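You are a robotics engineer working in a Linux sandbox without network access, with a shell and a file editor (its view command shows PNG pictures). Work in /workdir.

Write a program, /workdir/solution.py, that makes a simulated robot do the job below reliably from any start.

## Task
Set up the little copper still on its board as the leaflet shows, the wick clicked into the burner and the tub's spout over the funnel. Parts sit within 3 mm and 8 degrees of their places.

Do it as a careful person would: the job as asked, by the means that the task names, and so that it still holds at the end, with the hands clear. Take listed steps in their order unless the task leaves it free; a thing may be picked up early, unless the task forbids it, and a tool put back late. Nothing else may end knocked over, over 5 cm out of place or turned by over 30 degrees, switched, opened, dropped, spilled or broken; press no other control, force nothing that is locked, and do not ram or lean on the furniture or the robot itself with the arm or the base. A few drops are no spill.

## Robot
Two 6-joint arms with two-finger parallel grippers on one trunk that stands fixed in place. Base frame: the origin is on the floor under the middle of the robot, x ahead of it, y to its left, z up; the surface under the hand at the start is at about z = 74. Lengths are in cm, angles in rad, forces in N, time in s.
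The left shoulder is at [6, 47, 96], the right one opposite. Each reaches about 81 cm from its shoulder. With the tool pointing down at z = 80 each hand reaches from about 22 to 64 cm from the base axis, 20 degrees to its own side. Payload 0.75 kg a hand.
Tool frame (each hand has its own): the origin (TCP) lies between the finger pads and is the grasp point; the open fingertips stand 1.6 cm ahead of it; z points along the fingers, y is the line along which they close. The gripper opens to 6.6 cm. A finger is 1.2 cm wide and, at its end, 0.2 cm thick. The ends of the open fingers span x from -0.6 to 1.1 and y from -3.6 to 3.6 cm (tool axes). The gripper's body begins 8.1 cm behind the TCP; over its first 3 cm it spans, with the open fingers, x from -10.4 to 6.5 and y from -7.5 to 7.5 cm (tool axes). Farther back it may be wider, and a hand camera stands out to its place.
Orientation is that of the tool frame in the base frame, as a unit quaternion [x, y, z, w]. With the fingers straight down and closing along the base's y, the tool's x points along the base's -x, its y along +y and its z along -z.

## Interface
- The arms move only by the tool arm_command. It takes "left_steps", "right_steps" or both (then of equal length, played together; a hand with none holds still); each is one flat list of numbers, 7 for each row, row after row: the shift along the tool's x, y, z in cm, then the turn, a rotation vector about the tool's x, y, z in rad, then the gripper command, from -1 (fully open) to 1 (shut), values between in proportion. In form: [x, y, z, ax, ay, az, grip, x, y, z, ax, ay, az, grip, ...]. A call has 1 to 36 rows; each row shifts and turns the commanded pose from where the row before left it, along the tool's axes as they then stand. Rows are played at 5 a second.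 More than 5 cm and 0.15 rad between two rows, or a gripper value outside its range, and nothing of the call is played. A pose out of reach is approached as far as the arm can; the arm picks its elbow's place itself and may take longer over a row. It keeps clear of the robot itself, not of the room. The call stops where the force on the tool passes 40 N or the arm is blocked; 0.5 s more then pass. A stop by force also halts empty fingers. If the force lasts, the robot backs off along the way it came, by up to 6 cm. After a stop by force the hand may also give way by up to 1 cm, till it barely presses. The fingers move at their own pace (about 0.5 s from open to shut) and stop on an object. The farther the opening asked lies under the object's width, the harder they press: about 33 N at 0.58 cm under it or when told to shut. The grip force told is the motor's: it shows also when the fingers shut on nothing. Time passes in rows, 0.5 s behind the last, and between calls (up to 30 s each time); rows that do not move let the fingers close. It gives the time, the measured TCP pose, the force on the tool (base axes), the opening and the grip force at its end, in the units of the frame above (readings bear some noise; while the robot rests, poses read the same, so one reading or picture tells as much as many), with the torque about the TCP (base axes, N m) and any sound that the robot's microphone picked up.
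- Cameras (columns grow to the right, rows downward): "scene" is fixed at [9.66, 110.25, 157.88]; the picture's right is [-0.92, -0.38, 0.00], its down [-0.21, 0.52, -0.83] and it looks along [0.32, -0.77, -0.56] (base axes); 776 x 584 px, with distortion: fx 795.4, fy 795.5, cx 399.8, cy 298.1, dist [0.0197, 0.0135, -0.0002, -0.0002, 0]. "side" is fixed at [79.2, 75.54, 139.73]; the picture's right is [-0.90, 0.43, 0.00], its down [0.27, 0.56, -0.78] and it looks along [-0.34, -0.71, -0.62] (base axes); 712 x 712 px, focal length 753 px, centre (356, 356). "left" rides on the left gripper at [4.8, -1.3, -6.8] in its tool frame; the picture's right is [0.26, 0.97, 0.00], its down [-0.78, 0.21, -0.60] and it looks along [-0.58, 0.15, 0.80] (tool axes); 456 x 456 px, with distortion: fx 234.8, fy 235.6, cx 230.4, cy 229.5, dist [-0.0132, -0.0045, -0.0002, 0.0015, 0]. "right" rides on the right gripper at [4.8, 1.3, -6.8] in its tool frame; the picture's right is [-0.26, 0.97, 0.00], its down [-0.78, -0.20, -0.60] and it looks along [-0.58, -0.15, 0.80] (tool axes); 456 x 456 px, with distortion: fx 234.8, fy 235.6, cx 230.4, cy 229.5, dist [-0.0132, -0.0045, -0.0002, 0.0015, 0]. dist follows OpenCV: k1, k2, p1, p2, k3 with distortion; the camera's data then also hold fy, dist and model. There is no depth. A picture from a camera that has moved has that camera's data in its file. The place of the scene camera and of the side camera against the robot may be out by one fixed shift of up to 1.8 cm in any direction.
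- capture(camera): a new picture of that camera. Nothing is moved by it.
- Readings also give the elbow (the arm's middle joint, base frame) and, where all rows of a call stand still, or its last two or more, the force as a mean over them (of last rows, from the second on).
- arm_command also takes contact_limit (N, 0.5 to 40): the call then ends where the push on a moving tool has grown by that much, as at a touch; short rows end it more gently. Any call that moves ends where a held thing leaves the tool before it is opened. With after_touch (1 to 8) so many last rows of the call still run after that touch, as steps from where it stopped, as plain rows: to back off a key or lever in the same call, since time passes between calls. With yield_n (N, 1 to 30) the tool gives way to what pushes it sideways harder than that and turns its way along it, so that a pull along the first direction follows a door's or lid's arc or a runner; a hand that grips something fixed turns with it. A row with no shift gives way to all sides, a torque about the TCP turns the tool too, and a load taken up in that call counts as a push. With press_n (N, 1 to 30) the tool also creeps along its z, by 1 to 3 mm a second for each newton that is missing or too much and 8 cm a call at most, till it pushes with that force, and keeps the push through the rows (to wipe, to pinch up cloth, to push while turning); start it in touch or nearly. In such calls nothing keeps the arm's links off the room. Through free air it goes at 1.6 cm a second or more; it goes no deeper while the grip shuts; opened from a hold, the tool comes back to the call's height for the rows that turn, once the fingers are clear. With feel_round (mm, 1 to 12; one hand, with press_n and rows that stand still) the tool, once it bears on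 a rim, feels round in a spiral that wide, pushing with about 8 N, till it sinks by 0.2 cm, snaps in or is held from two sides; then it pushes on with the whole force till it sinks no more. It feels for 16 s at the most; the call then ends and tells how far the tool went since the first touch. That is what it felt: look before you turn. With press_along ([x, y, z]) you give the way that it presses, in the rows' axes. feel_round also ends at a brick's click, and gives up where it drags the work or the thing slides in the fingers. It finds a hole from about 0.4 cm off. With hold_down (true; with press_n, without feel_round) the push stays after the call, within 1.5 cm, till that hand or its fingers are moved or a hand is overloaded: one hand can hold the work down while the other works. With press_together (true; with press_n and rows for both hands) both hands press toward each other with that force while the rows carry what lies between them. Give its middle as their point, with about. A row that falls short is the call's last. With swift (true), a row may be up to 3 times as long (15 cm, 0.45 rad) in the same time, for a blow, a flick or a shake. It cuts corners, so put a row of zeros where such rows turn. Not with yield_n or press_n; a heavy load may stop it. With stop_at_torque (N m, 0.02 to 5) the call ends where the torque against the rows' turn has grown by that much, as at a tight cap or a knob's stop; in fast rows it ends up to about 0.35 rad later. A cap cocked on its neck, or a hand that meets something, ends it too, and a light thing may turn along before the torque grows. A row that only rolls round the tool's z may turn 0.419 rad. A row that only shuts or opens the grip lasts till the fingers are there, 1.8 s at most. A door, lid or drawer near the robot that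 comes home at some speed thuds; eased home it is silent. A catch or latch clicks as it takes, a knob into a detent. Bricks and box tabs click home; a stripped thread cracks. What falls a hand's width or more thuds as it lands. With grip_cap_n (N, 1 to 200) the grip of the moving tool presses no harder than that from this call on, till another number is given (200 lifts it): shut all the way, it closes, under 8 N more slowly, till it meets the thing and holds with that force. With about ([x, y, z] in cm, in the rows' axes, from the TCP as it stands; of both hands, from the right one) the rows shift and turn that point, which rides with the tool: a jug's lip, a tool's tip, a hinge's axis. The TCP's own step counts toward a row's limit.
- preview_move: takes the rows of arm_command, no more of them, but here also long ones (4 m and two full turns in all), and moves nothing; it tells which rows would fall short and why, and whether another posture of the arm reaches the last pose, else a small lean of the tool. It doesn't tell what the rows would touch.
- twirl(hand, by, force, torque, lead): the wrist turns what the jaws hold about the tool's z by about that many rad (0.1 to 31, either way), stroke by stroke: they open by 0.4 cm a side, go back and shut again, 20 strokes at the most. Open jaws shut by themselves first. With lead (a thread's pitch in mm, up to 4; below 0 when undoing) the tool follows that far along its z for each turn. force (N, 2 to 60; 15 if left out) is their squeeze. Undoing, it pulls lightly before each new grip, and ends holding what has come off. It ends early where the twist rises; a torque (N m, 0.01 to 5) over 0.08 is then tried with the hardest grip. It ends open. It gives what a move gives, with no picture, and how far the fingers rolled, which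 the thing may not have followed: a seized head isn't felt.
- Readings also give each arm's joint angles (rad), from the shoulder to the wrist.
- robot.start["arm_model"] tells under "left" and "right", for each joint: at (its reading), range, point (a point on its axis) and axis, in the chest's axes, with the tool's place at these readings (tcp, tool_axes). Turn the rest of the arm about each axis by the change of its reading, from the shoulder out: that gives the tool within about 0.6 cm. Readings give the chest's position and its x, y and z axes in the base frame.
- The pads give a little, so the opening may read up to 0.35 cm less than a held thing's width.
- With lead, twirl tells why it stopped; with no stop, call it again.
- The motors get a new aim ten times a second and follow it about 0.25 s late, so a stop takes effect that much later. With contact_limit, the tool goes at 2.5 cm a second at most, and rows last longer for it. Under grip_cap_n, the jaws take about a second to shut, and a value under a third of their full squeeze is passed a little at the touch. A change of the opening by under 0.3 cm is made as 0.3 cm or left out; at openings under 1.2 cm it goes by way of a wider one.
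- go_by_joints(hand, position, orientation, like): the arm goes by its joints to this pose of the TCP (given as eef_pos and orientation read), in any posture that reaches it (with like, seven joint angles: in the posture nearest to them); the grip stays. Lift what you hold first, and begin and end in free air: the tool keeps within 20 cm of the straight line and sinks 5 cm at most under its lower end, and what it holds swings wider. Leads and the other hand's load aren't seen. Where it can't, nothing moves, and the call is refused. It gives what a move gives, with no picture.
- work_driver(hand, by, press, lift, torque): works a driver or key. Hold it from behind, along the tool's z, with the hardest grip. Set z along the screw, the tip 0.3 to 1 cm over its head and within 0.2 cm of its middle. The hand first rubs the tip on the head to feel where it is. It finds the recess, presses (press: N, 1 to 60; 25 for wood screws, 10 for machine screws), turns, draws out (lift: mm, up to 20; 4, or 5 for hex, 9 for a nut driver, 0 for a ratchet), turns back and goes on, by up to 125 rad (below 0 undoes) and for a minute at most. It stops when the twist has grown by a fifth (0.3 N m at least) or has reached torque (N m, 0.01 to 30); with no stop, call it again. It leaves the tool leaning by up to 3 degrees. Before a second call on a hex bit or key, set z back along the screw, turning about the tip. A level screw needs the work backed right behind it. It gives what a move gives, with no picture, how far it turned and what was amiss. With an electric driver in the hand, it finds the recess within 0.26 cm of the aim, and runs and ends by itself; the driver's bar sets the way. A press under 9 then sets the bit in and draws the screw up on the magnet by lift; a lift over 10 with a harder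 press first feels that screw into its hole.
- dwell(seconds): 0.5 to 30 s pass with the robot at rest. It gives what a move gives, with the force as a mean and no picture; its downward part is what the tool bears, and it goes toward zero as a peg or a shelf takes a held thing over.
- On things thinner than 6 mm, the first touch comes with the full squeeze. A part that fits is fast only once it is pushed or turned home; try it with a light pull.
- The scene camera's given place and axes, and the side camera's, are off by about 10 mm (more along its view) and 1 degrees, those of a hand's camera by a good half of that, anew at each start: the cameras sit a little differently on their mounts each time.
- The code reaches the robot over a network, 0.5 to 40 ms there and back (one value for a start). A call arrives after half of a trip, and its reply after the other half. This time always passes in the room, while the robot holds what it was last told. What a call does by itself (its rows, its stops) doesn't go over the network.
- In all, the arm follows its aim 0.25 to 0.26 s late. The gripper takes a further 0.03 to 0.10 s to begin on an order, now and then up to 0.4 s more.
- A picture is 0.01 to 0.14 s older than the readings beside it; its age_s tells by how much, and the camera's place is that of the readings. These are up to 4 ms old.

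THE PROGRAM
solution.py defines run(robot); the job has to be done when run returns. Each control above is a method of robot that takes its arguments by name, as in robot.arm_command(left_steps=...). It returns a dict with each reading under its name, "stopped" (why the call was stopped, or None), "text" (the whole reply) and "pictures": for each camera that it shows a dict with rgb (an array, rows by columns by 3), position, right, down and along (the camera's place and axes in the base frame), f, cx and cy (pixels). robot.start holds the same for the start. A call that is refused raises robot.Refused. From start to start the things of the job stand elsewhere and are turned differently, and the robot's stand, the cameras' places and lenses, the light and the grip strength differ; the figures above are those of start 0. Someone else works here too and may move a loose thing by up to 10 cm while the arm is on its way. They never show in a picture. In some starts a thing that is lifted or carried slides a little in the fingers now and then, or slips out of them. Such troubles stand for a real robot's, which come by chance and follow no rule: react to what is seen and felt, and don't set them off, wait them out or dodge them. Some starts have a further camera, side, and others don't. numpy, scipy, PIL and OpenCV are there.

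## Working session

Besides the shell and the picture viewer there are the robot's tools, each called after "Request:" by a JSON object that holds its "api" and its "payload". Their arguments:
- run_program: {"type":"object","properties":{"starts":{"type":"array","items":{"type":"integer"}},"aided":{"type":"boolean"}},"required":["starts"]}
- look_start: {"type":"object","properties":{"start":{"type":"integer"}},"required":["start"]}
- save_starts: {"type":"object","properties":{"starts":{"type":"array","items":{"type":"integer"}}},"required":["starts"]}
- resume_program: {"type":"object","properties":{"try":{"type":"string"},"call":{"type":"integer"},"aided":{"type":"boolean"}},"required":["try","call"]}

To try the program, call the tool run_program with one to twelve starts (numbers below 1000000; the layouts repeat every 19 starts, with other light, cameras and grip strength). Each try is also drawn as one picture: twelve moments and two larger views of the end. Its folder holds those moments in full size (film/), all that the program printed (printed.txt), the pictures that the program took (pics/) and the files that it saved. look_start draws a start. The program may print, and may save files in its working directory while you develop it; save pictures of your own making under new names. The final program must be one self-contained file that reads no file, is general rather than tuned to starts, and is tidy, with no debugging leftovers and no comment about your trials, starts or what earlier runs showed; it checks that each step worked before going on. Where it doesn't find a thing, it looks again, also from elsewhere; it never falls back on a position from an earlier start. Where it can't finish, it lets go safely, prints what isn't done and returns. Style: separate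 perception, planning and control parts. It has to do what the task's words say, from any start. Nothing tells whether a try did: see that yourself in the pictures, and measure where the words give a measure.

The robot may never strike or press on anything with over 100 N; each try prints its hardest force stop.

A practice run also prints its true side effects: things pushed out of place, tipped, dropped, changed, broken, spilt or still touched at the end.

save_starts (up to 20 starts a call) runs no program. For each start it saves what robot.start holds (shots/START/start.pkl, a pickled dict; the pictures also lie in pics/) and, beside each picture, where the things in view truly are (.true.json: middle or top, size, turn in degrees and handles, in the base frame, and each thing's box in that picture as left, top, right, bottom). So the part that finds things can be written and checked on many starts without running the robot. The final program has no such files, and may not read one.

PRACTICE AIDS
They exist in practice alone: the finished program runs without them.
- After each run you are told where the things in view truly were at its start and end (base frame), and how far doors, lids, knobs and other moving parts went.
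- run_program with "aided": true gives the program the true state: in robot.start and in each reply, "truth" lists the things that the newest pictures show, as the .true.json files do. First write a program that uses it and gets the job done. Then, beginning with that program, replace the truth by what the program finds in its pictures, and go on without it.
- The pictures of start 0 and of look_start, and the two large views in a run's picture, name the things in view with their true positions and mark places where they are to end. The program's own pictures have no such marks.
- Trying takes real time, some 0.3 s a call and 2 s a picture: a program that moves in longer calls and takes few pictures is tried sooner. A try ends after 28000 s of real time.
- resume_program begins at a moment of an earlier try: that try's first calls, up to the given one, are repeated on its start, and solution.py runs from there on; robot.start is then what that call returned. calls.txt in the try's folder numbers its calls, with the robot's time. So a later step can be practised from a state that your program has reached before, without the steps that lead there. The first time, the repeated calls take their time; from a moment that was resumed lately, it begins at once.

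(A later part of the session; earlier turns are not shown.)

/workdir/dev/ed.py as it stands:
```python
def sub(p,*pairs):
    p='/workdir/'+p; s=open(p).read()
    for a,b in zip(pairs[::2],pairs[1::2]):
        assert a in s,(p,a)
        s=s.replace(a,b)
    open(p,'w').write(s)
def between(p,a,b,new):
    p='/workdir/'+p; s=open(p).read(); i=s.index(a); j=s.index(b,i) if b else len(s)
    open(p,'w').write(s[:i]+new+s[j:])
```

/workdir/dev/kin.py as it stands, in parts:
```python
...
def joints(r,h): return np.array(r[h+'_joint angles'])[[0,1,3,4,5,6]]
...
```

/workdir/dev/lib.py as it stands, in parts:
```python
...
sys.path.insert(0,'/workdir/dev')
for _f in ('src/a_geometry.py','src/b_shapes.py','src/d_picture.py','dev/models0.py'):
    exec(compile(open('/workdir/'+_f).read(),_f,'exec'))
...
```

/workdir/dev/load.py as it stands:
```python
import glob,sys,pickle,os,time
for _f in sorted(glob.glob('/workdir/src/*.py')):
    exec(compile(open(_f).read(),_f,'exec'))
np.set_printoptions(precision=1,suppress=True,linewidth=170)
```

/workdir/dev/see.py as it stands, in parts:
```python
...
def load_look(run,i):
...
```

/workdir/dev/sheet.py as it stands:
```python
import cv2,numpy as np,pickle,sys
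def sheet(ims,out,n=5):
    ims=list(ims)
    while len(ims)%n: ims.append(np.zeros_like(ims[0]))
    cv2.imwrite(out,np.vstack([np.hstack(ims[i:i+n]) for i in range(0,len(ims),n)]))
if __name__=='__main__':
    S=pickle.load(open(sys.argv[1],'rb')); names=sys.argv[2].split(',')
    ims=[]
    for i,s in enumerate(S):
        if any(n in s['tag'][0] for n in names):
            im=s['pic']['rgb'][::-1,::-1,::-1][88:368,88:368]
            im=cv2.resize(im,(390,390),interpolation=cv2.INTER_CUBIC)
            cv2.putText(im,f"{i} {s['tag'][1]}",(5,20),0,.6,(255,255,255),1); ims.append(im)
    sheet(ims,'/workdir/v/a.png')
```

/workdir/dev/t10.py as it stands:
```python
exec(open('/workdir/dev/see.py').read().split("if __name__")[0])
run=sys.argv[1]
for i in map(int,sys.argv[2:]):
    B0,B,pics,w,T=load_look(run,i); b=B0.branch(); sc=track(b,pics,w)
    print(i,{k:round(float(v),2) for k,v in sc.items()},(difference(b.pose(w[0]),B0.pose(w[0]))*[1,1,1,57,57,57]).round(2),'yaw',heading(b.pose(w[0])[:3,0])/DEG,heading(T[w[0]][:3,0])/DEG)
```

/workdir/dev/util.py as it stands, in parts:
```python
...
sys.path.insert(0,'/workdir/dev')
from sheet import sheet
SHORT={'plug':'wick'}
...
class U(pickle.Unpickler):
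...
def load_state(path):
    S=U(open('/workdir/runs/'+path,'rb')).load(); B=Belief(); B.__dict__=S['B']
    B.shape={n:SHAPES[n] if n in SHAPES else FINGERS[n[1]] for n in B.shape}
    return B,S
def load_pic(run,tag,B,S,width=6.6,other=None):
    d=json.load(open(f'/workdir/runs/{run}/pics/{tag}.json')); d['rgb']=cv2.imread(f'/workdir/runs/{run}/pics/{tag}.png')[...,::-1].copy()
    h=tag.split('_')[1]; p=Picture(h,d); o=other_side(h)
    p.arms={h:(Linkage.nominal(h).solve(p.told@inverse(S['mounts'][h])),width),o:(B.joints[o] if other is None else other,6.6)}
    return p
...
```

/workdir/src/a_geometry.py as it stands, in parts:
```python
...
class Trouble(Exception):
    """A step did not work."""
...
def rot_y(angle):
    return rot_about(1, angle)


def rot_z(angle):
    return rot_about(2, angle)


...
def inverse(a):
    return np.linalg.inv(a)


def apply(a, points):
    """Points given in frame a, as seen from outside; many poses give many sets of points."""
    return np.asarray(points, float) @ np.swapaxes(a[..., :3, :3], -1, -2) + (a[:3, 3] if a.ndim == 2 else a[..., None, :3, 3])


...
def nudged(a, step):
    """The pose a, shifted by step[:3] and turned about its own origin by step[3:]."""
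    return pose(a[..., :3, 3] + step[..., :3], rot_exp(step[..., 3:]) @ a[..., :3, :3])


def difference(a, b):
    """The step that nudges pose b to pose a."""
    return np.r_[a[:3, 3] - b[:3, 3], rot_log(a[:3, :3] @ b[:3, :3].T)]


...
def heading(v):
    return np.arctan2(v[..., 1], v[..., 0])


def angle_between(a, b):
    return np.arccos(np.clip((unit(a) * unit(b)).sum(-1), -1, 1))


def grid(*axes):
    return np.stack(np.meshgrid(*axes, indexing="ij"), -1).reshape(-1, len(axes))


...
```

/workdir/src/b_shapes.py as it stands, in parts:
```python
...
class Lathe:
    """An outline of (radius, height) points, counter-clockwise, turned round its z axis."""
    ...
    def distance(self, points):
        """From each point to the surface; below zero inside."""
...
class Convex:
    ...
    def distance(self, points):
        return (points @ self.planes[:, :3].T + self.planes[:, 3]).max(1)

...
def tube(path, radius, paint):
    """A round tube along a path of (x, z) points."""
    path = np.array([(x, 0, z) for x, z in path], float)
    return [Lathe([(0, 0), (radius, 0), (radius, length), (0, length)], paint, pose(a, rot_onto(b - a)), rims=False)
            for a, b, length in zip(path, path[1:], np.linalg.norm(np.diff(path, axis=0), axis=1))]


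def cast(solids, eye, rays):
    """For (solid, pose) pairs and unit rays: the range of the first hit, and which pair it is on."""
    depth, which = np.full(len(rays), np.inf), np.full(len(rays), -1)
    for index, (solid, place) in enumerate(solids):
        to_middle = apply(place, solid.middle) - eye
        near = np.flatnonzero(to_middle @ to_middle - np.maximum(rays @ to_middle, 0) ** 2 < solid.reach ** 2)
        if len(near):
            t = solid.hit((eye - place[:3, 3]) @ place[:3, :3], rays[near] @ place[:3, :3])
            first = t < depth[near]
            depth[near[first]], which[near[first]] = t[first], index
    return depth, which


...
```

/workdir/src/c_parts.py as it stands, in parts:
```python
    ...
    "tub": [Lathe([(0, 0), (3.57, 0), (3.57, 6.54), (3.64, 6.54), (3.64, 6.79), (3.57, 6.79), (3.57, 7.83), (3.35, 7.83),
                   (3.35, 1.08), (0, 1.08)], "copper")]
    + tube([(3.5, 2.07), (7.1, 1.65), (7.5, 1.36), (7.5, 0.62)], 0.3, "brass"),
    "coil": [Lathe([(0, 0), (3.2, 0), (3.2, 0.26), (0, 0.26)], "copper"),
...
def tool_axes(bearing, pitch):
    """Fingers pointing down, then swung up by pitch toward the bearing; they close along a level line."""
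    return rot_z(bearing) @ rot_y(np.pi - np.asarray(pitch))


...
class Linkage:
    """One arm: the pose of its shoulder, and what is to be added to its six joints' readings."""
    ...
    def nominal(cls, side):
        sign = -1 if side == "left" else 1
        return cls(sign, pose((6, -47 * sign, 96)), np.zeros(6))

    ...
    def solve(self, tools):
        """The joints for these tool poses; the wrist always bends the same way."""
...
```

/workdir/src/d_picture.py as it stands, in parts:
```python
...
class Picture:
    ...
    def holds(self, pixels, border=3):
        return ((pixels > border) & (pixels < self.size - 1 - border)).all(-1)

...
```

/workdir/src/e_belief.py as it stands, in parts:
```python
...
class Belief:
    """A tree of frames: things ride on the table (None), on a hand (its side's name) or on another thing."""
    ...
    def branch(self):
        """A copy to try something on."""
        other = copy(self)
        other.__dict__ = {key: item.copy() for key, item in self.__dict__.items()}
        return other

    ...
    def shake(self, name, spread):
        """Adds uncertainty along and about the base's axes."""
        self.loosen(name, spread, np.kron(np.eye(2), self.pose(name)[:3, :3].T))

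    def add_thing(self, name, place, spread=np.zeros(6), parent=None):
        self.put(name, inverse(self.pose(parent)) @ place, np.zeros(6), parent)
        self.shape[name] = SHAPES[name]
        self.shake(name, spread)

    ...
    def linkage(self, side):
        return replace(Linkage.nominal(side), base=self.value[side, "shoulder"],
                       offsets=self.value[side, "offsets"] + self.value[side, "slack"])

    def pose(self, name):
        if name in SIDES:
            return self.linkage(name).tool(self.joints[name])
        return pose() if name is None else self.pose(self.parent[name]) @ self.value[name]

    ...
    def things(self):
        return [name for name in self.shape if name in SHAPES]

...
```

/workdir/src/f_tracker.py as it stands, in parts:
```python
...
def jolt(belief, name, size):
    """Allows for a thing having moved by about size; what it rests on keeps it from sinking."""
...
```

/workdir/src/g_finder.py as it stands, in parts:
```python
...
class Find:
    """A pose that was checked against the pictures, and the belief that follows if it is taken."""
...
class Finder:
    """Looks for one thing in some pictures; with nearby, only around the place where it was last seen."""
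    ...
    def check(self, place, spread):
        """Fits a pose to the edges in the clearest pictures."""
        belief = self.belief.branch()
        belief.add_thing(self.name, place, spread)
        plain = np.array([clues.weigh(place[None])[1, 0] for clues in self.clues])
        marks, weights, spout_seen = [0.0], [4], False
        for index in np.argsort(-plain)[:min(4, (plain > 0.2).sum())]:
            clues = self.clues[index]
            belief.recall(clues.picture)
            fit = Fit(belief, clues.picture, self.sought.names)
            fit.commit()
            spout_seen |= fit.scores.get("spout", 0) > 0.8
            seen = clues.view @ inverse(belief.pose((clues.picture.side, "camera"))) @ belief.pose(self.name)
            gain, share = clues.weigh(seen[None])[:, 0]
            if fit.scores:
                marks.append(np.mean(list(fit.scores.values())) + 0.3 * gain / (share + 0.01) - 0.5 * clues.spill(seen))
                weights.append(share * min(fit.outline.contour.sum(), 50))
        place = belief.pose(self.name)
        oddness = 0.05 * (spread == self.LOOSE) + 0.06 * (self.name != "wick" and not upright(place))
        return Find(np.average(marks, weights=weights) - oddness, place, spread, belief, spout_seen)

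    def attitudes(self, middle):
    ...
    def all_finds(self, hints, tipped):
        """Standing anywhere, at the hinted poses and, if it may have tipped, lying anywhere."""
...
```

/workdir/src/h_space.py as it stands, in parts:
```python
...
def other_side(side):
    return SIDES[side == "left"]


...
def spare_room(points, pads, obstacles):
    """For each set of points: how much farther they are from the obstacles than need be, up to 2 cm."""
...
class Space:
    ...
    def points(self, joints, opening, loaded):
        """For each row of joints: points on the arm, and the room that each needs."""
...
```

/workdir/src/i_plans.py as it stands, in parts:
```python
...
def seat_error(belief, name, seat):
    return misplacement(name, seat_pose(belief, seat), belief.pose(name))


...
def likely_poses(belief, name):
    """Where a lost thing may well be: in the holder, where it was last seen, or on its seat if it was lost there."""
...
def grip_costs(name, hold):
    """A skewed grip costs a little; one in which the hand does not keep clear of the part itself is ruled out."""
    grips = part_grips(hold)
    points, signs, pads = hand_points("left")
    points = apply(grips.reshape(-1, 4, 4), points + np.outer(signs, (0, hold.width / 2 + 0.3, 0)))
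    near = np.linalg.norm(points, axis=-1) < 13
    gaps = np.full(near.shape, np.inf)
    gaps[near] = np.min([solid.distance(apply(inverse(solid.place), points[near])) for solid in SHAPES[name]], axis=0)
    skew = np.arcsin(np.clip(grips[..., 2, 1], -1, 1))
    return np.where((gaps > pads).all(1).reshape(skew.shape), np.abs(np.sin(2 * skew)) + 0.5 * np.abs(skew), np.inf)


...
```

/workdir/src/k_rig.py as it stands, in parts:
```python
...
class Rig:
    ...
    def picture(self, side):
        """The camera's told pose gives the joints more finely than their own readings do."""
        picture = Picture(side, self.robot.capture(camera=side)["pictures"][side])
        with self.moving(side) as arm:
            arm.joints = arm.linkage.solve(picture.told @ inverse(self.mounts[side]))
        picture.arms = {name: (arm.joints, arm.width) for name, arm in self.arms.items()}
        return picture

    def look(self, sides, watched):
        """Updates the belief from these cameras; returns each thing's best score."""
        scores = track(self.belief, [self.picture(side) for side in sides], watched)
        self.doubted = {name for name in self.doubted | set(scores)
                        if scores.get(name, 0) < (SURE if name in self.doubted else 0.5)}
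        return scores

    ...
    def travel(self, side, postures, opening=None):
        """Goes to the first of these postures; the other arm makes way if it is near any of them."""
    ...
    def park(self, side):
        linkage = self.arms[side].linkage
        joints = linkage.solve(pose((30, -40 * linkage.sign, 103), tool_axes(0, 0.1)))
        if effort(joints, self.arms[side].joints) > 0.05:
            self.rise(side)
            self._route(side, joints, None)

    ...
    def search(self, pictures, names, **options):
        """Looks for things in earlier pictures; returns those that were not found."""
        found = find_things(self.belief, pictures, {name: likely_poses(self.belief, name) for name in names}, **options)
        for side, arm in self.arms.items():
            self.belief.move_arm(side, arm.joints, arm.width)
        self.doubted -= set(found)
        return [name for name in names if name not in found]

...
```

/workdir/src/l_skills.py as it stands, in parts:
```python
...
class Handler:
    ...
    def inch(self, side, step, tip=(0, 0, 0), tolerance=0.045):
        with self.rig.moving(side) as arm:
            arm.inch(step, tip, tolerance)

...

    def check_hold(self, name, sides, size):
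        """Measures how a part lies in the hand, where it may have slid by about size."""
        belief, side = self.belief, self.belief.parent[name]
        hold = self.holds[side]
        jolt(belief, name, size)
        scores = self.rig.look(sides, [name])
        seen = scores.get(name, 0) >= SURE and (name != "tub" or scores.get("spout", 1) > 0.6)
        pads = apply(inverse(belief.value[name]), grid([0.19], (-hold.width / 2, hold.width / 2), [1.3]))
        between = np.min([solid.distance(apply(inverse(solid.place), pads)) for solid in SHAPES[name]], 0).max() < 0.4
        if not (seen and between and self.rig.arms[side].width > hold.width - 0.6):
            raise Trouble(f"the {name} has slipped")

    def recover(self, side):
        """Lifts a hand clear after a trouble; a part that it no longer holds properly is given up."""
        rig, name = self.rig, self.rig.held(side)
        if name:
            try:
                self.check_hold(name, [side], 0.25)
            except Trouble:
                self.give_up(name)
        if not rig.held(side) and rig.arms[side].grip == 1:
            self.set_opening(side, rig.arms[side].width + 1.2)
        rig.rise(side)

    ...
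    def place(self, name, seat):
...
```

View /workdir/v/a.png

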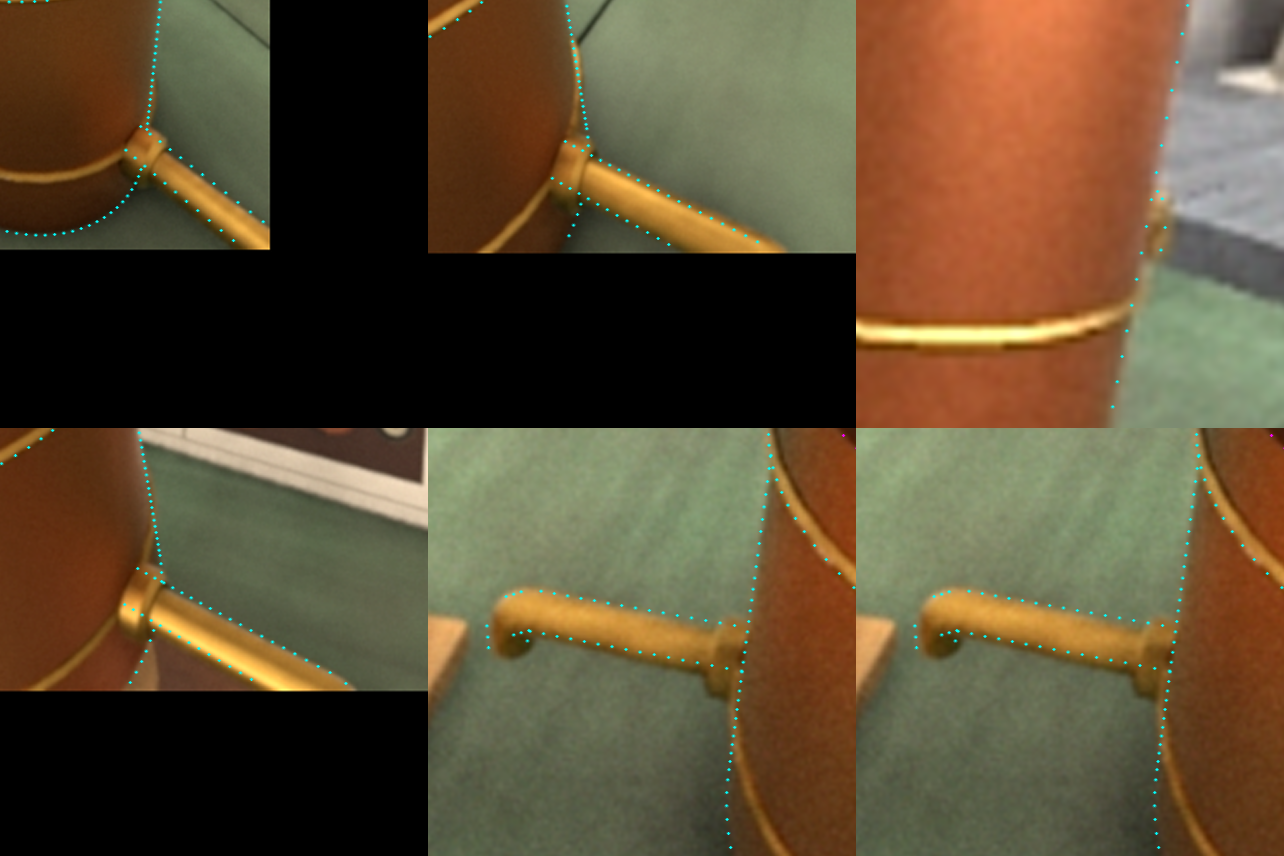

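```bash
cd /workdir; cat > dev/fitspout.py <<'F'
exec(open('/workdir/dev/see.py').read().split("if __name__")[0])
import re
S=[]
for run in ('037_start4','037_start16','037_start0','037_start11'):
    L=[int(m.group(1)) for l in open(f'/workdir/runs/{run}/log.txt') if 'spo' in l and (m:=re.search(r' L(\d+) \w+ (tub|coil|pillar)=',l))]
    for i in L[::3]:
        B0,B,pics,w,T=load_look(run,i); B.cov=B0.cov if B0.cov.shape==B.cov.shape else B.cov
        for p in pics:
            if np.linalg.norm(B.pose('tub')[:3,3]-p.told[:3,3])<26:
                b=B.branch(); f=Fit(b,p,['tub'])
                if f.counts.get('spout',0)>15 and f.scores['tub']>.8: S.append((b,p))
S=S[::max(1,len(S)//36)]; print(len(S))
body=SHAPES['tub'][0]
def shape(v):
    z0,x1,z1,x2,z2,z3,r,rc,xc=v
    return [body]+tube([(xc,z0+(z1-z0)*(xc-3.5)/(x1-3.5)),(x1,z1),(x2,z2),(x2,z3)],r,'brass')+[Lathe([(0,0),(rc,0),(rc,xc-3.5),(0,xc-3.5)],'brass',pose((3.5,0,z0),rot_y(np.pi/2)))]
def ev(sh):
    out=[]
    for b,p in S:
        b=b.branch(); b.shape['tub']=sh; b.shake('tub',(.02,.02,.02,.003,.003,.015)); f=Fit(b,p,['tub']); out.append(f.scores.get('spout',0.5))
    return np.mean(out),np.percentile(out,10)
print('old',ev(SHAPES['tub']))
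v=np.array([2.0,7.1,1.65,7.5,1.36,0.62,0.29,0.46,4.05]); best=ev(shape(v)); print(best,flush=True)
for step in (0.08,0.04,0.02):
    for k in range(len(v)):
        for s in (1,-1):
            moved=False
            while True:
                u=v.copy(); u[k]+=s*step*(0.4 if k in(6,7) else 1); e=ev(shape(u))
                if e[0]>best[0]+.001: v,best,moved=u,e,True
                else: break
            if moved: break
    print(step,v.round(3).tolist(),best,flush=True)
F
timeout 560 python dev/fitspout.py
```

```text
20
old (np.float64(0.8141771313063572), np.float64(0.7364617257587385))
(np.float64(0.8829785932032443), np.float64(0.8464521725475915))
0.08 [1.92, 7.26, 1.57, 7.5, 1.36, 0.62, 0.29, 0.428, 4.05] (np.float64(0.9035542956979421), np.float64(0.8575724470291809))
0.04 [1.92, 7.26, 1.57, 7.5, 1.36, 0.62, 0.29, 0.444, 4.05] (np.float64(0.9084765502229446), np.float64(0.8538509731399037))
0.02 [1.92, 7.26, 1.57, 7.5, 1.36, 0.62, 0.29, 0.444, 4.05] (np.float64(0.9084765502229446), np.float64(0.8538509731399037))
```

```bash
cd /workdir; cat > /tmp/e.py <<'F'
exec(open('/workdir/dev/ed.py').read())
sub('src/c_parts.py','''                   (3.35, 1.08), (0, 1.08)], "copper")]
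    + tube([(3.5, 2.07), (7.1, 1.65), (7.5, 1.36), (7.5, 0.62)], 0.3, "brass"),''','''                   (3.35, 1.08), (0, 1.08)], "copper"),
            Lathe([(0, 0), (0.44, 0), (0.44, 0.55), (0, 0.55)], "brass", pose((3.5, 0, 1.92), rot_y(np.pi / 2)))]
    + tube([(4.05, 1.87), (7.26, 1.57), (7.5, 1.36), (7.5, 0.62)], 0.29, "brass"),''')
F
python /tmp/e.py;  python dev/t10.py 037_start4 174 175 176 184; ls runs/037_start11/pics | grep png | sed -n '/^7[0-4]/p' | tr '\n' ' '; grep -c . runs/037_start11/calls.txt; ls runs/037_start11/pics | tail -3
```

```text
174 {'holder': 0.95, 'pipe': 0.97, 'coil': 0.83, 'tub': 0.89, 'spout': 0.77} [ 0.  -0.  -0.   0.   0.   0.1] yaw -57.73806086741986 -58.00000000000001
175 {'holder': 0.74, 'flask': 0.82, 'funnel': 0.9, 'coil': 0.81, 'tub': 0.83, 'spout': 0.43} [-0.2  0.2  0.1  0.6  0.1  0.4] yaw -57.59345253497436 -53.0
176 {'holder': 0.83, 'flask': 0.78, 'funnel': 0.84, 'coil': 0.86, 'tub': 0.9, 'spout': 0.94} [ 0.  -0.   0.  -0.  -0.1  7.4] yaw -51.77459824349161 -53.0
184 {'flask': 0.91, 'funnel': 0.92, 'coil': 0.89, 'tub': 0.92, 'spout': 0.84} [-0.1  0.2  0.1  0.9  0.2 -2.1] yaw 4.457702043792136 5.0
700_left.png 702_right.png 703_left.png 705_right.png 706_left.png 708_right.png 709_left.png 711_right.png 712_left.png 715_left.png 717_left.png 719_left.png 722_left.png 724_left.png 727_left.png 731_right.png 732_left.png 733_right.png 734_left.png 736_right.png 737_left.png 741_right.png 742_left.png 747_right.png 748_left.png 808
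854_right.png
856_right.json
856_right.png
```

```bash
cd /workdir; python - <<'F'
import json,glob
for f in sorted(glob.glob('runs/037_start11/pics/7[6-9]*.json')):
    d=json.load(open(f)); print(f[-14:],d.get('time_s'),[round(x,1) for x in d['position']],end=' | ')
F
```

```text
/760_left.json None [42.5, 18.2, 107.8] | /763_left.json None [29.9, 30.6, 93.2] | /765_left.json None [29.6, 30.5, 89.6] | /768_left.json None [29.7, 30.5, 85.8] | /771_left.json None [29.8, 30.6, 84.4] | /773_left.json None [29.7, 30.5, 84.3] | /775_left.json None [29.7, 30.4, 83.4] | /779_left.json None [29.8, 30.5, 85.4] | /784_left.json None [30.6, 38.7, 88.5] | /787_left.json None [43.7, 28.3, 91.5] | /790_left.json None [28.8, 20.3, 94.6] | /792_left.json None [29.2, 20.7, 90.3] | /795_left.json None [29.1, 20.7, 86.5] | /797_left.json None [29.0, 20.8, 85.2] | /799_left.json None [29.2, 20.8, 85.1] | 
```

```bash
cd /workdir; cat > /tmp/t.py <<'F'
exec(open('/workdir/dev/see.py').read().split("if __name__")[0])
run='037_start11'
B0,B,pics,w,T=load_look(run,231); _,S=load_state(run+'/state_732.pkl')
B.cov=B0.cov; B.failed_grips={}
B.add_thing('thermometer',B.pose('thermometer'),np.ones(6))
P=[load_pic(run,t,B,S,6.6,Linkage.nominal('right').solve(pose((30,-40,103),tool_axes(0,.1)))) for t in ('784_left','787_left')]
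F=Finder(B,P,'thermometer',True); finds=F.all_finds(likely_poses(B,'thermometer'),True)
def sunk(f):
    pts=apply(f.place,F.sought.spots); return spare_room(pts[None],np.zeros(len(pts)),[(SHAPES[n],f.belief.pose(n),0) for n in f.belief.things() if n!='thermometer'])[0]
for f in sorted(finds,key=lambda f:-f.mark)[:8]: print(round(f.mark,2),f.spread[2],f.place[:3,3].round(2),round(angle_between(f.place[:3,2],UP)/DEG),round(sunk(f),2), 'holder shift',difference(f.belief.pose('holder'),B.pose('holder'))[:3].round(2))
B0,B2,pics,w,T=load_look(run,232); print(T['thermometer'][:3,3])
F
python /tmp/t.py
```

```text
0.99 0.03 [29.2 22.3 74.2] 55 -0.37 holder shift [-0.  0. -0.]
0.94 0.1 [31.1 22.2 73.4] 23 -0.36 holder shift [ 0. -0. -0.]
0.93 0.5 [29.5 22.3 74.6] 53 -0.08 holder shift [-0.  0. -0.]
0.87 0.01 [31.6 23.6 74. ] 0 -0.35 holder shift [-0.  0.  0.]
0.78 0.5 [29.9 24.9 74.3] 43 -0.4 holder shift [0. 0. 0.]
0.68 0.03 [28.2 23.3 75.9] 89 -0.36 holder shift [-0.  0. -0.]
0.53 0.03 [30.9 23.7 77.4] 180 -0.29 holder shift [-0. -0. -0.]
0.22 0.1 [30.3 21.3 75.4] 0 -0.22 holder shift [ 0.  0. -0.]
[30.8 23.6 72.8]
```

```bash
cd /workdir; sed -n 135,175p src/b_shapes.py; cat > /tmp/e.py <<'F'
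exec(open('/workdir/dev/ed.py').read())
sub('src/b_shapes.py','def cast(solids','''def distance_to(shape, points):
    return np.min([solid.distance(apply(inverse(solid.place), points)) for solid in shape], axis=0)


def cast(solids''')
sub('src/i_plans.py','np.min([solid.distance(apply(inverse(solid.place), points[near])) for solid in SHAPES[name]], axis=0)','distance_to(SHAPES[name], points[near])')
sub('src/g_finder.py','''        return Find(np.average(marks, weights=weights) - oddness, place, spread, belief, spout_seen)
''','''        oddness += np.clip(0.5 * self._overlap(belief) - 0.06, 0, 0.13)
        return Find(np.average(marks, weights=weights) - oddness, place, spread, belief, spout_seen)

    def _overlap(self, belief):
        """How deep the thing would lie inside the board or the holder."""
        spots = apply(belief.pose(self.name), self.sought.spots)
        return -min([distance_to(SHAPES[name], apply(inverse(belief.pose(name)), spots)).min()
                     for name in ("board", "holder") if name in belief.shape and self.name in SEATS], default=0)
''')
between('src/l_skills.py','    def check_hold(','    def recover(','''    def check_hold(self, name, sides, size):
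        """Measures how a part lies in the hand, where it may have slid by about size."""
        belief, side = self.belief, self.belief.parent[name]
        hold = self.holds[side]
        for size in (size, 0.25) if self.rig.arms[side].width > hold.width - 0.6 else ():
            jolt(belief, name, size)
            scores = self.rig.look(sides, [name])
            pads = apply(inverse(belief.value[name]), grid([0.19], (-hold.width / 2, hold.width / 2), [1.3]))
            seen = scores.get(name, 0) >= SURE and (name != "tub" or scores.get("spout", 1) > 0.6)
            if seen and distance_to(SHAPES[name], pads).max() < 0.4:
                return
        raise Trouble(f"the {name} has slipped")

''')
F
python /tmp/e.py; python /tmp/t.py
```

```text
def block(low, high, paint, place=None):
    corners = np.array([[x, y, z] for x in (low[0], high[0]) for y in (low[1], high[1]) for z in (low[2], high[2])])
    lines = [(a, b) for i, a in enumerate(corners) for b in corners[:i] if (a != b).sum() == 1]
    return Convex(corners, paint, lines, place)


def ring(inner, outer, low, high, paint, x=0.0):
    return Lathe([(inner, low), (outer, low), (outer, high), (inner, high)], paint, pose((x, 0, 0)))


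def tube(path, radius, paint):
    """A round tube along a path of (x, z) points."""
    path = np.array([(x, 0, z) for x, z in path], float)
    return [Lathe([(0, 0), (radius, 0), (radius, length), (0, length)], paint, pose(a, rot_onto(b - a)), rims=False)
            for a, b, length in zip(path, path[1:], np.linalg.norm(np.diff(path, axis=0), axis=1))]


def cast(solids, eye, rays):
    """For (solid, pose) pairs and unit rays: the range of the first hit, and which pair it is on."""
    depth, which = np.full(len(rays), np.inf), np.full(len(rays), -1)
    for index, (solid, place) in enumerate(solids):
        to_middle = apply(place, solid.middle) - eye
        near = np.flatnonzero(to_middle @ to_middle - np.maximum(rays @ to_middle, 0) ** 2 < solid.reach ** 2)
        if len(near):
            t = solid.hit((eye - place[:3, 3]) @ place[:3, :3], rays[near] @ place[:3, :3])
            first = t < depth[near]
            depth[near[first]], which[near[first]] = t[first], index
    return depth, which


def skin_of(shape, spacing):
    return thinned(np.vstack([apply(solid.place, solid.skin(spacing / 2)) for solid in shape]), spacing)


def placed(shape, place):
    shape = [copy(solid) for solid in shape]
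    for solid in shape:
        solid.place = place @ solid.place
    return shape
0.92 0.5 [29.6 22.2 74.6] 53 -0.15 holder shift [-0. -0. -0.]
0.88 0.03 [29.4 22.1 74.2] 55 -0.35 holder shift [ 0.1 -0.  -0. ]
0.82 0.1 [31.1 22.2 73.4] 23 -0.36 holder shift [ 0. -0. -0.]
0.75 0.01 [31.6 23.6 74. ] 0 -0.35 holder shift [-0.  0.  0.]
0.65 0.5 [29.9 24.9 74.3] 43 -0.4 holder shift [0. 0. 0.]
0.56 0.03 [28.2 23.3 75.9] 89 -0.36 holder shift [-0.  0. -0.]
0.45 0.03 [30.9 23.7 77.4] 180 -0.29 holder shift [-0. -0. -0.]
0.17 0.1 [30.3 21.3 75.4] 0 -0.22 holder shift [ 0.  0. -0.]
[30.8 23.6 72.8]
```

```bash
cd /workdir; cat > dev/st.py <<'F'
import re,sys,glob,numpy as np
DEPTH=dict(burner=.6,wick=.83,trivet=.6,boiler=.6,sieve=1.5,helmet=.8,flask=.6,funnel=1,pillar=1.6,tub=.7,coil=6.68,pipe=1.19,thermometer=1.7)
for run in sys.argv[1:]:
  for f in sorted(glob.glob(f'/workdir/runs/{run}*/log.txt')):
    out=[]; cur=None
    for l in open(f):
        if m:=re.search(r' insert (\w+) seat\((\w+)',l): cur=[m[1],[]] if m[2]!='None' else None; out+=[cur] if cur else []
        elif cur and (m:=re.search(r'steer h([\d.]+) lack \[([^\]]*)\]',l)):
            g=float(m[1])-DEPTH[cur[0]]; v=np.array(m[2].split(),float)
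            if g<.65: cur[1].append('%.0f'%(100*np.hypot(*v[:2]))+('!%.0f'%(100*(g-v[2])) if g-v[2]<.2 else ''))
        elif cur and 'lower h' in l: cur[1].append('v')
    print(f.split('/')[-2],' '.join(n[:3]+':'+','.join(v).replace(',v','v') for n,v in out))
F
python dev/st.py 031 032 037
```

```text
031_start12 bur:15,18,10,13,14v wic:10,18!19,9!19,4v tri:4v boi:4!8v sie:14!19,6!-11vvv hel:4vv fla:24,4!17vv fun:1vv pil:12!-26,11!12,23!13,70!6,35vvv tub:9!15,57!-1,16!-59,5vv coi:22,2vvvvv pip:1vv the:3vv
031_start17 bur:9,7,15,14,8!11v wic:6vv tri:4v boi:12,10,8!6,3v sie:7,9,6vvv hel:10,11,6vvv fla:8,27!6,18!-8,23!-12,57v fla:20,26!-4,13!4,18!4,8!5v fun:15,12,14!-2,23!4,33!4vvvv pil:4vv tub:16!15,15,46!-21,11!-29,16!-14v coi:4vvvvvvv pip:6,12!10,7,11,11!8vv the:17,6vv
031_start2 the:4vv bur:4v wic:18,6vv tri:15,4v boi:8,5v sie:4vv hel:5vv fla:6v fun:7,9!11,19,25!6,9!13vv pil:6vv tub:8,3!7v coi:5vvvvvv pip:2!16vv the:2vv
031_start7 bur:6,4v wic:12,10,8!-12,36!-16,14!14vvv wic:7,7!9,10!13,12,6!18v tri:9,3v boi:5v sie:4vv hel:12,7,5vv fla:43,39,38!7,9,6!18v fla:10,8,6,5!20v fun:3vv pil:11,7,5vv tub:7,9,10,10,11v coi:6,8,8,7,9vvvvvv pip:9,4vv the:11,5vv
032_start10 bur:3v wic:8,9,15,23!11,11!-10v tri:3v boi:17,3v sie:6vv hel:6,4vv fla:1v fun:9,2!16vvv pil:6vv tub:5v coi:14,3vvvvvvv pip:9,9,10,7,6vv the:12,2vv
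032_start11 bur:4v wic:7,9,15!19,4!4vv tri:18,2v boi:12,1v sie:3vv hel:2vv fla:4v fun:6,6,10!17,16!-19,5!9vv pil:3vv
032_start16 bur:13,2v
032_start3 bur:16,10!13,6v wic:3v tri:18!-10,5!-2v boi:4v sie:6vv hel:12,13!18,19!3,18!-9,6!17vv fla:9,3!-40v fun:3vvv pil:17!11,6!14,25!-13,84!6,1!-3vvvv tub:5!-2vv coi:9,4vvvvvvvvv pip:8,13!10,8,6,8!18vv pip:7,11,4!15vv the:7,5vvv
037_start0 bur:20,7,3!10v wic:20,16,15,18,11v tri:4v boi:3v sie:11,9,6vv hel:7,1vv fla:10,5v fun:3vv pil:13,14,9,9,9!-18vv tub:14,14!9,15,14!-17,10v coi:13,12,10!19,16!13,11!-6vvvvv coi:20!4,12,17!-13,14,16!-14vvvvvvvvv pip:10!12,11,4!-13vv the:8,9,10,3vv
037_start11 bur:5v wic:9,10,6!9v tri:1v boi:7,2v sie:4vv hel:7,2vv fla:6,4v fun:10,7,3vv pil:5vv tub:7,10,4!15v coi:6,3vvvvvv pip:5vv
037_start16 bur:9,11!9,4v wic:11,15!12,9,9!11,11!20v tri:6v boi:5v sie:7,12!18,10!-7,11!-14,11!4vvvvv hel:4vv fla:7,4v fun:15,7,5vvv pil:16,7,2vv tub:11,8,5v coi:4vvvvvvvvv pip:4vv pip:10,11,11!-2,7,6vv the:8,12,10,6!17vv
037_start4 bur:5v wic:12,23,11!4,15!-2,17!-7vv tri:5v boi:15!14,8!-2,18,3!7v sie:12,6!7vv hel:44!-3,11,14!-12,6!15vv fla:13,6v fun:2vv pil:2vv tub:27!-10,4v coi:6,12,11!-19,18,6!12vvvvvvvvv pip:6vv the:3vv
```

```bash
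cd /workdir; cat > dev/st2.py <<'F'
exec(open('/workdir/dev/util.py').read())
import re,glob
def light(run,i):
    D,P,w,val,par,T=U(open(f'/workdir/runs/{run}/looks/{i:03d}.pkl','rb')).load()
    B0=Belief(); B0.__dict__=D; B0.shape={}; B=B0.branch(); B.value,B.parent=val,par; return B0,B,w
rows=[]
for run in sys.argv[1:]:
  for f in sorted(glob.glob(f'/workdir/runs/{run}*/log.txt')):
    r=f.split('/')[-2]; cur=None; pc=0
    for l in open(f):
        c=int(l.split()[1][1:]) if l[0] in ' 0123456789' and len(l.split())>1 and l.split()[1][1:].isdigit() else 0
        if m:=re.search(r' insert (\w+) seat\((\w+)',l): cur=m[1] if m[2]!='None' else None
        elif m:=re.search(r' L(\d+) ',l): i=int(m[1])
        elif cur and (m:=re.search(r'steer h([\d.]+) lack \[([^\]]*)\]',l)):
            g=float(m[1])-SEATS[cur].depth; v=np.array(m[2].split(),float)
            if g<.65:
                B0,B,w=light(r,i); d=seat_error(B0,cur,SEATS[cur])[:3]-seat_error(B,cur,SEATS[cur])[:3]; side=B.parent[cur]
                t=B.pose(side); R=rot_z(heading(t[:3,3]-Linkage.nominal(side).base[:3,3]))
                rows.append((r,cur,side,(v+d)@R,-d@R,v@R,c-pc,B.joints[side],g))
            pc=c
pickle.dump(rows,open('/tmp/rows.pkl','wb'))
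A=np.array([x[3] for x in rows]); S=np.array([x[4] for x in rows]); print(len(A))
for n,X in (('inch error (radial,tangential,z)',A),('look change',S)): print(n,'mean',X.mean(0).round(3),'median abs',np.median(abs(X),0).round(3),'90%',np.percentile(abs(X),90,0).round(3))
import collections; print(collections.Counter(x[6] for x in rows))
for x in rows:
    if x[0].startswith('037_start0') or x[0].startswith('037_start4'): print(x[1][:3],x[2][0],'%.2f'%x[8],x[3].round(2),x[4].round(2),x[6],end=' | ')
F
sed -i 's/^from sheet/np.set_printoptions(precision=2,suppress=True,linewidth=200)\nfrom sheet/' dev/util.py; python dev/st2.py 031 032 037
```

```text
Traceback (most recent call last):
  File "/workdir/dev/st2.py", line 17, in <module>
    B0,B,w=light(r,i); d=seat_error(B0,cur,SEATS[cur])[:3]-seat_error(B,cur,SEATS[cur])[:3]; side=B.parent[cur]
           ~~~~~^^^^^
  File "/workdir/dev/st2.py", line 4, in light
    D,P,w,val,par,T=U(open(f'/workdir/runs/{run}/looks/{i:03d}.pkl','rb')).load()
    ^^^^^^^^^^^^^^^
ValueError: too many values to unpack (expected 6)
```

```bash
cd /workdir; python dev/st2.py 032 037 2>&1 | tail -8 | cut -c1-7000
```

```text
215
inch error (radial,tangential,z) mean [0.04 0.   0.2 ] median abs [0.05 0.04 0.18] 90% [0.14 0.11 0.43]
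look change mean [-0.   -0.    0.01] median abs [0.01 0.01 0.02] 90% [0.04 0.03 0.05]
Counter({7: 52, 8: 40, 6: 37, 5: 37, 4: 28, 3: 21})
bur l 0.60 [ 0.18 -0.02  0.4 ] [ 0.02  0.02 -0.03] 7 | bur l 0.50 [ 0.07 -0.01  0.3 ] [ 0.    0.02 -0.02] 5 | bur l 0.40 [ 0.02 -0.03  0.29] [-0.    0.    0.01] 8 | wic l 0.60 [ 0.02 -0.19  0.08] [-0.   -0.01  0.04] 4 | wic l 0.50 [-0.04 -0.17  0.11] [-0.01  0.02 -0.02] 6 | wic l 0.40 [-0.07 -0.12  0.02] [ 0.   -0.01  0.  ] 7 | wic l 0.35 [ 0.03 -0.17  0.07] [-0.01 -0.01 -0.  ] 4 | wic l 0.30 [ 0.   -0.12  0.06] [-0.03  0.02 -0.02] 5 | tri l 0.60 [ 0.01 -0.04  0.22] [-0.02  0.01 -0.02] 6 | boi l 0.60 [ 0.01  0.02 -0.1 ] [ 0.02 -0.01  0.03] 7 | sie l 0.60 [ 0.09 -0.04  0.25] [ 0.02  0.01 -0.01] 4 | sie l 0.50 [ 0.07 -0.03  0.25] [ 0.01 -0.   -0.01] 7 | sie l 0.40 [0.05 0.   0.19] [ 0.01  0.   -0.  ] 6 | hel l 0.60 [ 0.03 -0.06 -0.13] [ 0.01 -0.01 -0.  ] 3 | hel l 0.50 [0.03 0.   0.16] [-0.01 -0.   -0.02] 7 | fla r 0.60 [ 0.04 -0.08  0.23] [ 0.   -0.01  0.02] 6 | fla r 0.50 [ 0.01 -0.05  0.12] [ 0.01 -0.    0.02] 7 | fun r 0.60 [-0.01 -0.03  0.09] [0.   0.01 0.01] 7 | pil r 0.60 [ 0.09 -0.05  0.14] [0.03 0.   0.02] 5 | pil r 0.50 [ 0.11 -0.1   0.25] [0.01 0.02 0.02] 5 | pil r 0.40 [ 0.06 -0.05  0.09] [-0.01 -0.02 -0.01] 8 | pil r 0.35 [ 0.03 -0.09  0.07] [-0.01  0.    0.01] 7 | pil r 0.30 [ 0.17 -0.08  0.48] [-0.2 -0.  -0. ] 6 | tub r 0.60 [ 0.08 -0.11  0.08] [-0.01 -0.    0.01] 5 | tub r 0.50 [ 0.14 -0.03  0.39] [-0.01 -0.    0.02] 7 | tub r 0.40 [-0.05 -0.15  0.17] [ 0.    0.01 -0.03] 8 | tub r 0.35 [ 0.15 -0.08  0.54] [-0.02  0.03 -0.02] 7 | tub r 0.30 [ 0.09 -0.06  0.08] [-0.01  0.   -0.01] 6 | coi r 0.60 [ 0.12 -0.05  0.27] [-0.   -0.01  0.03] 5 | coi r 0.50 [ 0.08 -0.1   0.13] [-0.01 -0.    0.  ] 6 | coi r 0.40 [ 0.13 -0.03  0.26]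 [-0.03  0.01 -0.05] 6 | coi r 0.35 [ 0.14 -0.02  0.18] [ 0.02 -0.01  0.04] 8 | coi r 0.30 [ 0.12 -0.06  0.31] [-0.03 -0.01  0.05] 5 | coi r 0.60 [ 0.15 -0.1   0.55] [-0.   -0.04  0.01] 8 | coi r 0.50 [ 0.14 -0.08  0.24] [-0.03  0.01 -0.04] 7 | coi r 0.40 [ 0.12 -0.11  0.48] [-0.   -0.01  0.05] 4 | coi r 0.35 [ 0.08 -0.15 -0.02] [-0.04  0.01 -0.02] 8 | coi r 0.30 [ 0.17 -0.02  0.42] [-0.02 -0.01  0.02] 7 | pip l 0.60 [ 0.1  -0.03  0.51] [-0.01 -0.01 -0.03] 6 | pip l 0.50 [0.1  0.01 0.3 ] [ 0.01 -0.02 -0.03] 7 | pip l 0.40 [ 0.05 -0.02  0.48] [-0.01  0.03  0.05] 8 | the l 0.60 [ 0.02 -0.06  0.14] [ 0.03  0.   -0.02] 5 | the l 0.50 [0.08 0.02 0.05] [ 0.01 -0.    0.  ] 4 | the l 0.40 [ 0.07 -0.08  0.19] [-0.03 -0.01 -0.02] 6 | the l 0.35 [ 0.01 -0.02 -0.13] [ 0.   -0.01  0.01] 8 | bur l 0.60 [-0.02  0.05  0.05] [-0. -0. -0.] 3 | wic l 0.60 [0.11 0.08 0.3 ] [-0.   -0.02  0.06] 7 | wic l 0.50 [-0.16  0.13  0.15] [-0.02  0.02 -0.02] 8 | wic l 0.40 [0.12 0.06 0.38] [-0.03  0.01 -0.02] 5 | wic l 0.35 [0.09 0.12 0.36] [-0.   -0.01  0.01] 4 | wic l 0.30 [0.19 0.03 0.36] [-0.03  0.02  0.01] 8 | tri l 0.60 [-0.05  0.06  0.14] [ 0.02 -0.02 -0.01] 3 | boi l 0.60 [0.08 0.08 0.42] [0.   0.04 0.04] 7 | boi l 0.50 [0.05 0.06 0.5 ] [-0.01  0.    0.02] 8 | boi l 0.40 [-0.13  0.15  0.09] [ 0.01 -0.01  0.01] 8 | boi l 0.35 [0.   0.02 0.31] [-0.02  0.01 -0.03] 6 | sie l 0.60 [0.08 0.09 0.42] [-0.01  0.   -0.03] 7 | sie l 0.50 [0.06 0.03 0.42] [-0.01  0.    0.01] 6 | hel l 0.60 [-0.01 -0.17  0.62] [ 0.37 -0.09  0.01] 8 | hel l 0.50 [-0.12 -0.01  0.05] [0.01 0.02 0.01] 8 | hel l 0.40 [0.1  0.08 0.53] [ 0.    0.01 -0.01] 8 | hel l 0.35 [-0.05  0.05  0.19] [0.02 0.01 0.01] 4 | fla r 0.60 [0.06 0.13 0.21] [ 0.   -0.01  0.02] 7 | fla r 0.50 [-0.02  0.05  0.19] [ 0.01  0.01 -0.  ] 6 | fun r 0.60 [-0.03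  0.01  0.03] [ 0.01 -0.02 -0.01] 3 | pil r 0.60 [-0.02  0.01  0.17] [0.01 0.01 0.  ] 5 | tub r 0.60 [0.25 0.14 0.68] [-0.01 -0.02  0.02] 7 | tub r 0.50 [0.03 0.04 0.1 ] [-0.04 -0.   -0.03] 4 | coi r 0.60 [-0.06  0.06  0.13] [ 0.03 -0.01  0.01] 6 | coi r 0.50 [-0.12 -0.02  0.28] [ 0.    0.01 -0.01] 7 | coi r 0.40 [-0.09  0.03  0.55] [-0.01  0.01  0.04] 8 | coi r 0.35 [-0.16  0.04  0.13] [-0.02  0.01 -0.02] 8 | coi r 0.30 [-0.    0.07  0.17] [-0.   -0.01  0.01] 7 | pip l 0.60 [-0.03  0.06  0.17] [ 0.03 -0.    0.05] 7 | the l 0.60 [ 0.02 -0.03  0.06] [-0.01 -0.   -0.08] 8 | 
```

```bash
cd /workdir; cat > /tmp/t.py <<'F'
exec(open('/workdir/dev/util.py').read())
rows=pickle.load(open('/tmp/rows.pkl','rb')); C={}
for x in rows:
    if x[0] in('037_start0','037_start4') and x[1] in ('wick','coil','tub'):
        if x[0] not in C: C[x[0]]=pickle.load(open(f'/workdir/runs/{x[0]}/sends.pkl','rb'))
        S=[s for s in C[x[0]] if s[0]==x[2]]; J=np.array([s[2] for s in S]); k=np.abs(J-x[7]).sum(1).argmin()
        print(x[0][-2:],x[1][:3],x[3].round(2),x[6],'pic-send mrad',(1000*(x[7]-J[k])).round(1),' send-aim',(1000*(J[k]-S[k][1])).round(1))
F
python /tmp/t.py
```

```text
t0 wic [ 0.02 -0.19  0.08] 4 pic-send mrad [-3.2 -3.1  0.6 -0.4  2.8 -1. ]  send-aim [-5.1 10.1 -2.2 -5.9  4.6 -2.1]
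t0 wic [-0.04 -0.17  0.11] 6 pic-send mrad [-2.4 -0.1 -2.1  0.6  1.9 -2.5]  send-aim [-5.1 10.1 -2.2 -5.9  4.6 -2.1]
t0 wic [-0.07 -0.12  0.02] 7 pic-send mrad [-2.7  0.  -2.5 -0.4  1.5  0.2]  send-aim [-5.2 11.9 -6.1 -8.3  6.8  0.7]
t0 wic [ 0.03 -0.17  0.07] 4 pic-send mrad [-3.   2.3 -1.8 -0.1  2.5 -2. ]  send-aim [-5.1 10.1 -2.2 -5.9  4.6 -2.1]
t0 wic [ 0.   -0.12  0.06] 5 pic-send mrad [-1.5  3.2 -2.   1.   1.4 -2. ]  send-aim [-5.1 10.1 -2.2 -5.9  4.6 -2.1]
t0 tub [ 0.08 -0.11  0.08] 5 pic-send mrad [ 1.6 -2.8  4.4 -0.7  0.1  2.3]  send-aim [-4.5 15.1 -0.3  8.5 11.8 -4.3]
t0 tub [ 0.14 -0.03  0.39] 7 pic-send mrad [ 1.6 -2.   3.3 -1.2  1.7  2. ]  send-aim [-3.3 17.8  3.7  7.6  8.5 -1.7]
t0 tub [-0.05 -0.15  0.17] 8 pic-send mrad [ 1.1 -3.   4.7 -0.9  0.   1.6]  send-aim [ 0.  14.3  0.9 -1.7  8.1  6.9]
t0 tub [ 0.15 -0.08  0.54] 7 pic-send mrad [ 1.7 -2.1 -0.1 -0.4  3.6  3.5]  send-aim [-3.9 19.7  5.9  4.4  5.5 -4.4]
t0 tub [ 0.09 -0.06  0.08] 6 pic-send mrad [ 3.   1.4 -3.4 -1.4  6.3  4.1]  send-aim [-3.5  8.4 12.   3.4  0.8 -1.9]
t0 coi [ 0.12 -0.05  0.27] 5 pic-send mrad [ 1.1 -1.7  0.1 -1.3 -2.1  1.1]  send-aim [-4.2 32.8  5.8  5.   7.9 -6.2]
t0 coi [ 0.08 -0.1   0.13] 6 pic-send mrad [ 0.7 -1.2  5.8 -0.5 -1.7  1. ]  send-aim [-3.6 27.6 -3.6  2.7 14.5 -5.8]
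t0 coi [ 0.13 -0.03  0.26] 6 pic-send mrad [ 0.9 -3.3  1.  -3.8  8.2  2.9]  send-aim [-4.1 30.6  4.   2.7  4.5 -6.7]
t0 coi [ 0.14 -0.02  0.18] 8 pic-send mrad [-0.  -3.6  1.8 -0.6  8.9  1.4]  send-aim [-4.1 30.6  4.   2.7  4.5 -6.7]
t0 coi [ 0.12 -0.06  0.31] 5 pic-send mrad [ 0.7 -4.8 10.1 -0.2 -1.3  0.5]  send-aim [-4.1 30.6  4.   2.7  4.5 -6.7]
t0 coi [ 0.15 -0.1   0.55] 8 pic-send mrad [ 0.6 -2.7  4.  -1.   1.2  1.3]  send-aim [-2.3 26.9  9.9 -2.4  2.7 -3.9]
t0 coi [ 0.14 -0.08  0.24] 7 pic-send mrad [-0.2 -3.9  3.   1.6 -1.4 -0.6]  send-aim [-4.1 32.7  5.5  4.6  6.  -7.8]
t0 coi [ 0.12 -0.11  0.48] 4 pic-send mrad [ 0.6 -2.1  3.7  3.3 -0.8  2.1]  send-aim [ -4.3  35.   -6.    5.6  15.7 -10.6]
t0 coi [ 0.08 -0.15 -0.02] 8 pic-send mrad [ 0.9 -5.5 -6.2 -1.7  2.5  1.7]  send-aim [-3.  33.  11.2  3.6  7.5 -6. ]
t0 coi [ 0.17 -0.02  0.42] 7 pic-send mrad [ 0.5 -3.6  2.  -0.6  9.   3. ]  send-aim [-1.2 27.  -0.8 -0.2 13.1 -5.1]
t4 wic [0.11 0.08 0.3 ] 7 pic-send mrad [ 1.8 -1.3  1.6 -3.4  0.4  5. ]  send-aim [-3.7  9.   4.5  5.2 -7.8 -1.3]
t4 wic [-0.16  0.13  0.15] 8 pic-send mrad [ 1.3  1.5 -2.6 -0.3 -3.2 -0.6]  send-aim [-3.7  5.7  2.1  6.6  0.2 -0.8]
t4 wic [0.12 0.06 0.38] 5 pic-send mrad [ 2.  -1.  -1.1  0.2  2.6  1.6]  send-aim [-3.3 14.3  0.6  5.5 -4.6 -0.4]
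t4 wic [0.09 0.12 0.36] 4 pic-send mrad [ 2.3 -0.9  3.3  0.4 -0.1  2. ]  send-aim [-3.4 12.5 -0.3  7.3 -4.7 -1.1]
t4 wic [0.19 0.03 0.36] 8 pic-send mrad [ 0.1 -4.5  7.2 -0.9 -5.2  2.3]  send-aim [-3.3 14.3  0.6  5.5 -4.6 -0.4]
t4 tub [0.25 0.14 0.68] 7 pic-send mrad [-0.9  1.7 -3.8  1.5  3.3 -3. ]  send-aim [-2.7 17.1 10.3 -3.5  3.2 -0.7]
t4 tub [0.03 0.04 0.1 ] 4 pic-send mrad [-0.7  1.9 -3.9  1.4  4.8 -1.2]  send-aim [-3.4 16.5 -5.6  1.1 11.5 -6.7]
t4 coi [-0.06  0.06  0.13] 6 pic-send mrad [-0.6  2.8 -4.  -0.7  1.6 -1.2]  send-aim [-2.   8.8  4.5 -6.8  8.   4.9]
t4 coi [-0.12 -0.02  0.28] 7 pic-send mrad [-0.   3.4 -3.7 -1.  -2.   1.8]  send-aim [-2.8 11.5 -0.5 -6.1 11.8  1.1]
t4 coi [-0.09  0.03  0.55] 8 pic-send mrad [ 0.1  2.8 -4.6 -3.6  2.6  2.5]  send-aim [-3.6 18.9 -3.8 -2.9 14.7 -1.2]
t4 coi [-0.16  0.04  0.13] 8 pic-send mrad [-0.2  2.9 -4.6 -2.4  2.3  2. ]  send-aim [-1.9 15.8 -5.3 -3.8 11.8  0.6]
t4 coi [-0.    0.07  0.17] 7 pic-send mrad [-0.3  3.1 -1.5 -1.5  3.2  2.8]  send-aim [-2.7 16.4  3.  -0.6  8.5 -5.7]
```

```bash
cd /workdir; cat > solution.py <<'F'
exec(open('/workdir/dev/harness.py').read())
@guarded
def run(robot):
    rig=Rig(robot); dice=np.random.default_rng(1)
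    for side,p,b,pitch in (('left',(53,13,88),-1.2,1.0),('right',(53,1,92),1.2,0.75)):
        arm=rig.arms[side]; rig.park(other_side(side))
        rig.travel(side,arm.linkage.solve(pose(p,tool_axes(b*0.5,pitch*0.7)))[None])
        for k in range(5):
            rig.picture(side); step=np.r_[dice.normal(size=2)*.1,-.1,0,0,0]; goal=nudged(arm.tool,step); n=G['n']
            arm.inch(step); a=arm.tool; n=G['n']-n; ja=arm.joints
            r=robot.capture(camera=side); e=np.array(r[side+'_eef_pos']); c=Picture(side,r['pictures'][side]).told@inverse(rig.mounts[side])
            robot.dwell(seconds=1); r2=robot.capture(camera=side); c2=Picture(side,r2['pictures'][side]).told@inverse(rig.mounts[side])
            g=goal[:3,3]; print(side,n,'end',a[:3,3]-g,'capt',e-g,'told',c[:3,3]-g,'later',np.array(r2[side+'_eef_pos'])-g,c2[:3,3]-g,'dq',(1000*(arm.linkage.solve(c)-ja)).round(1))
F
```

```text
(no output)
```

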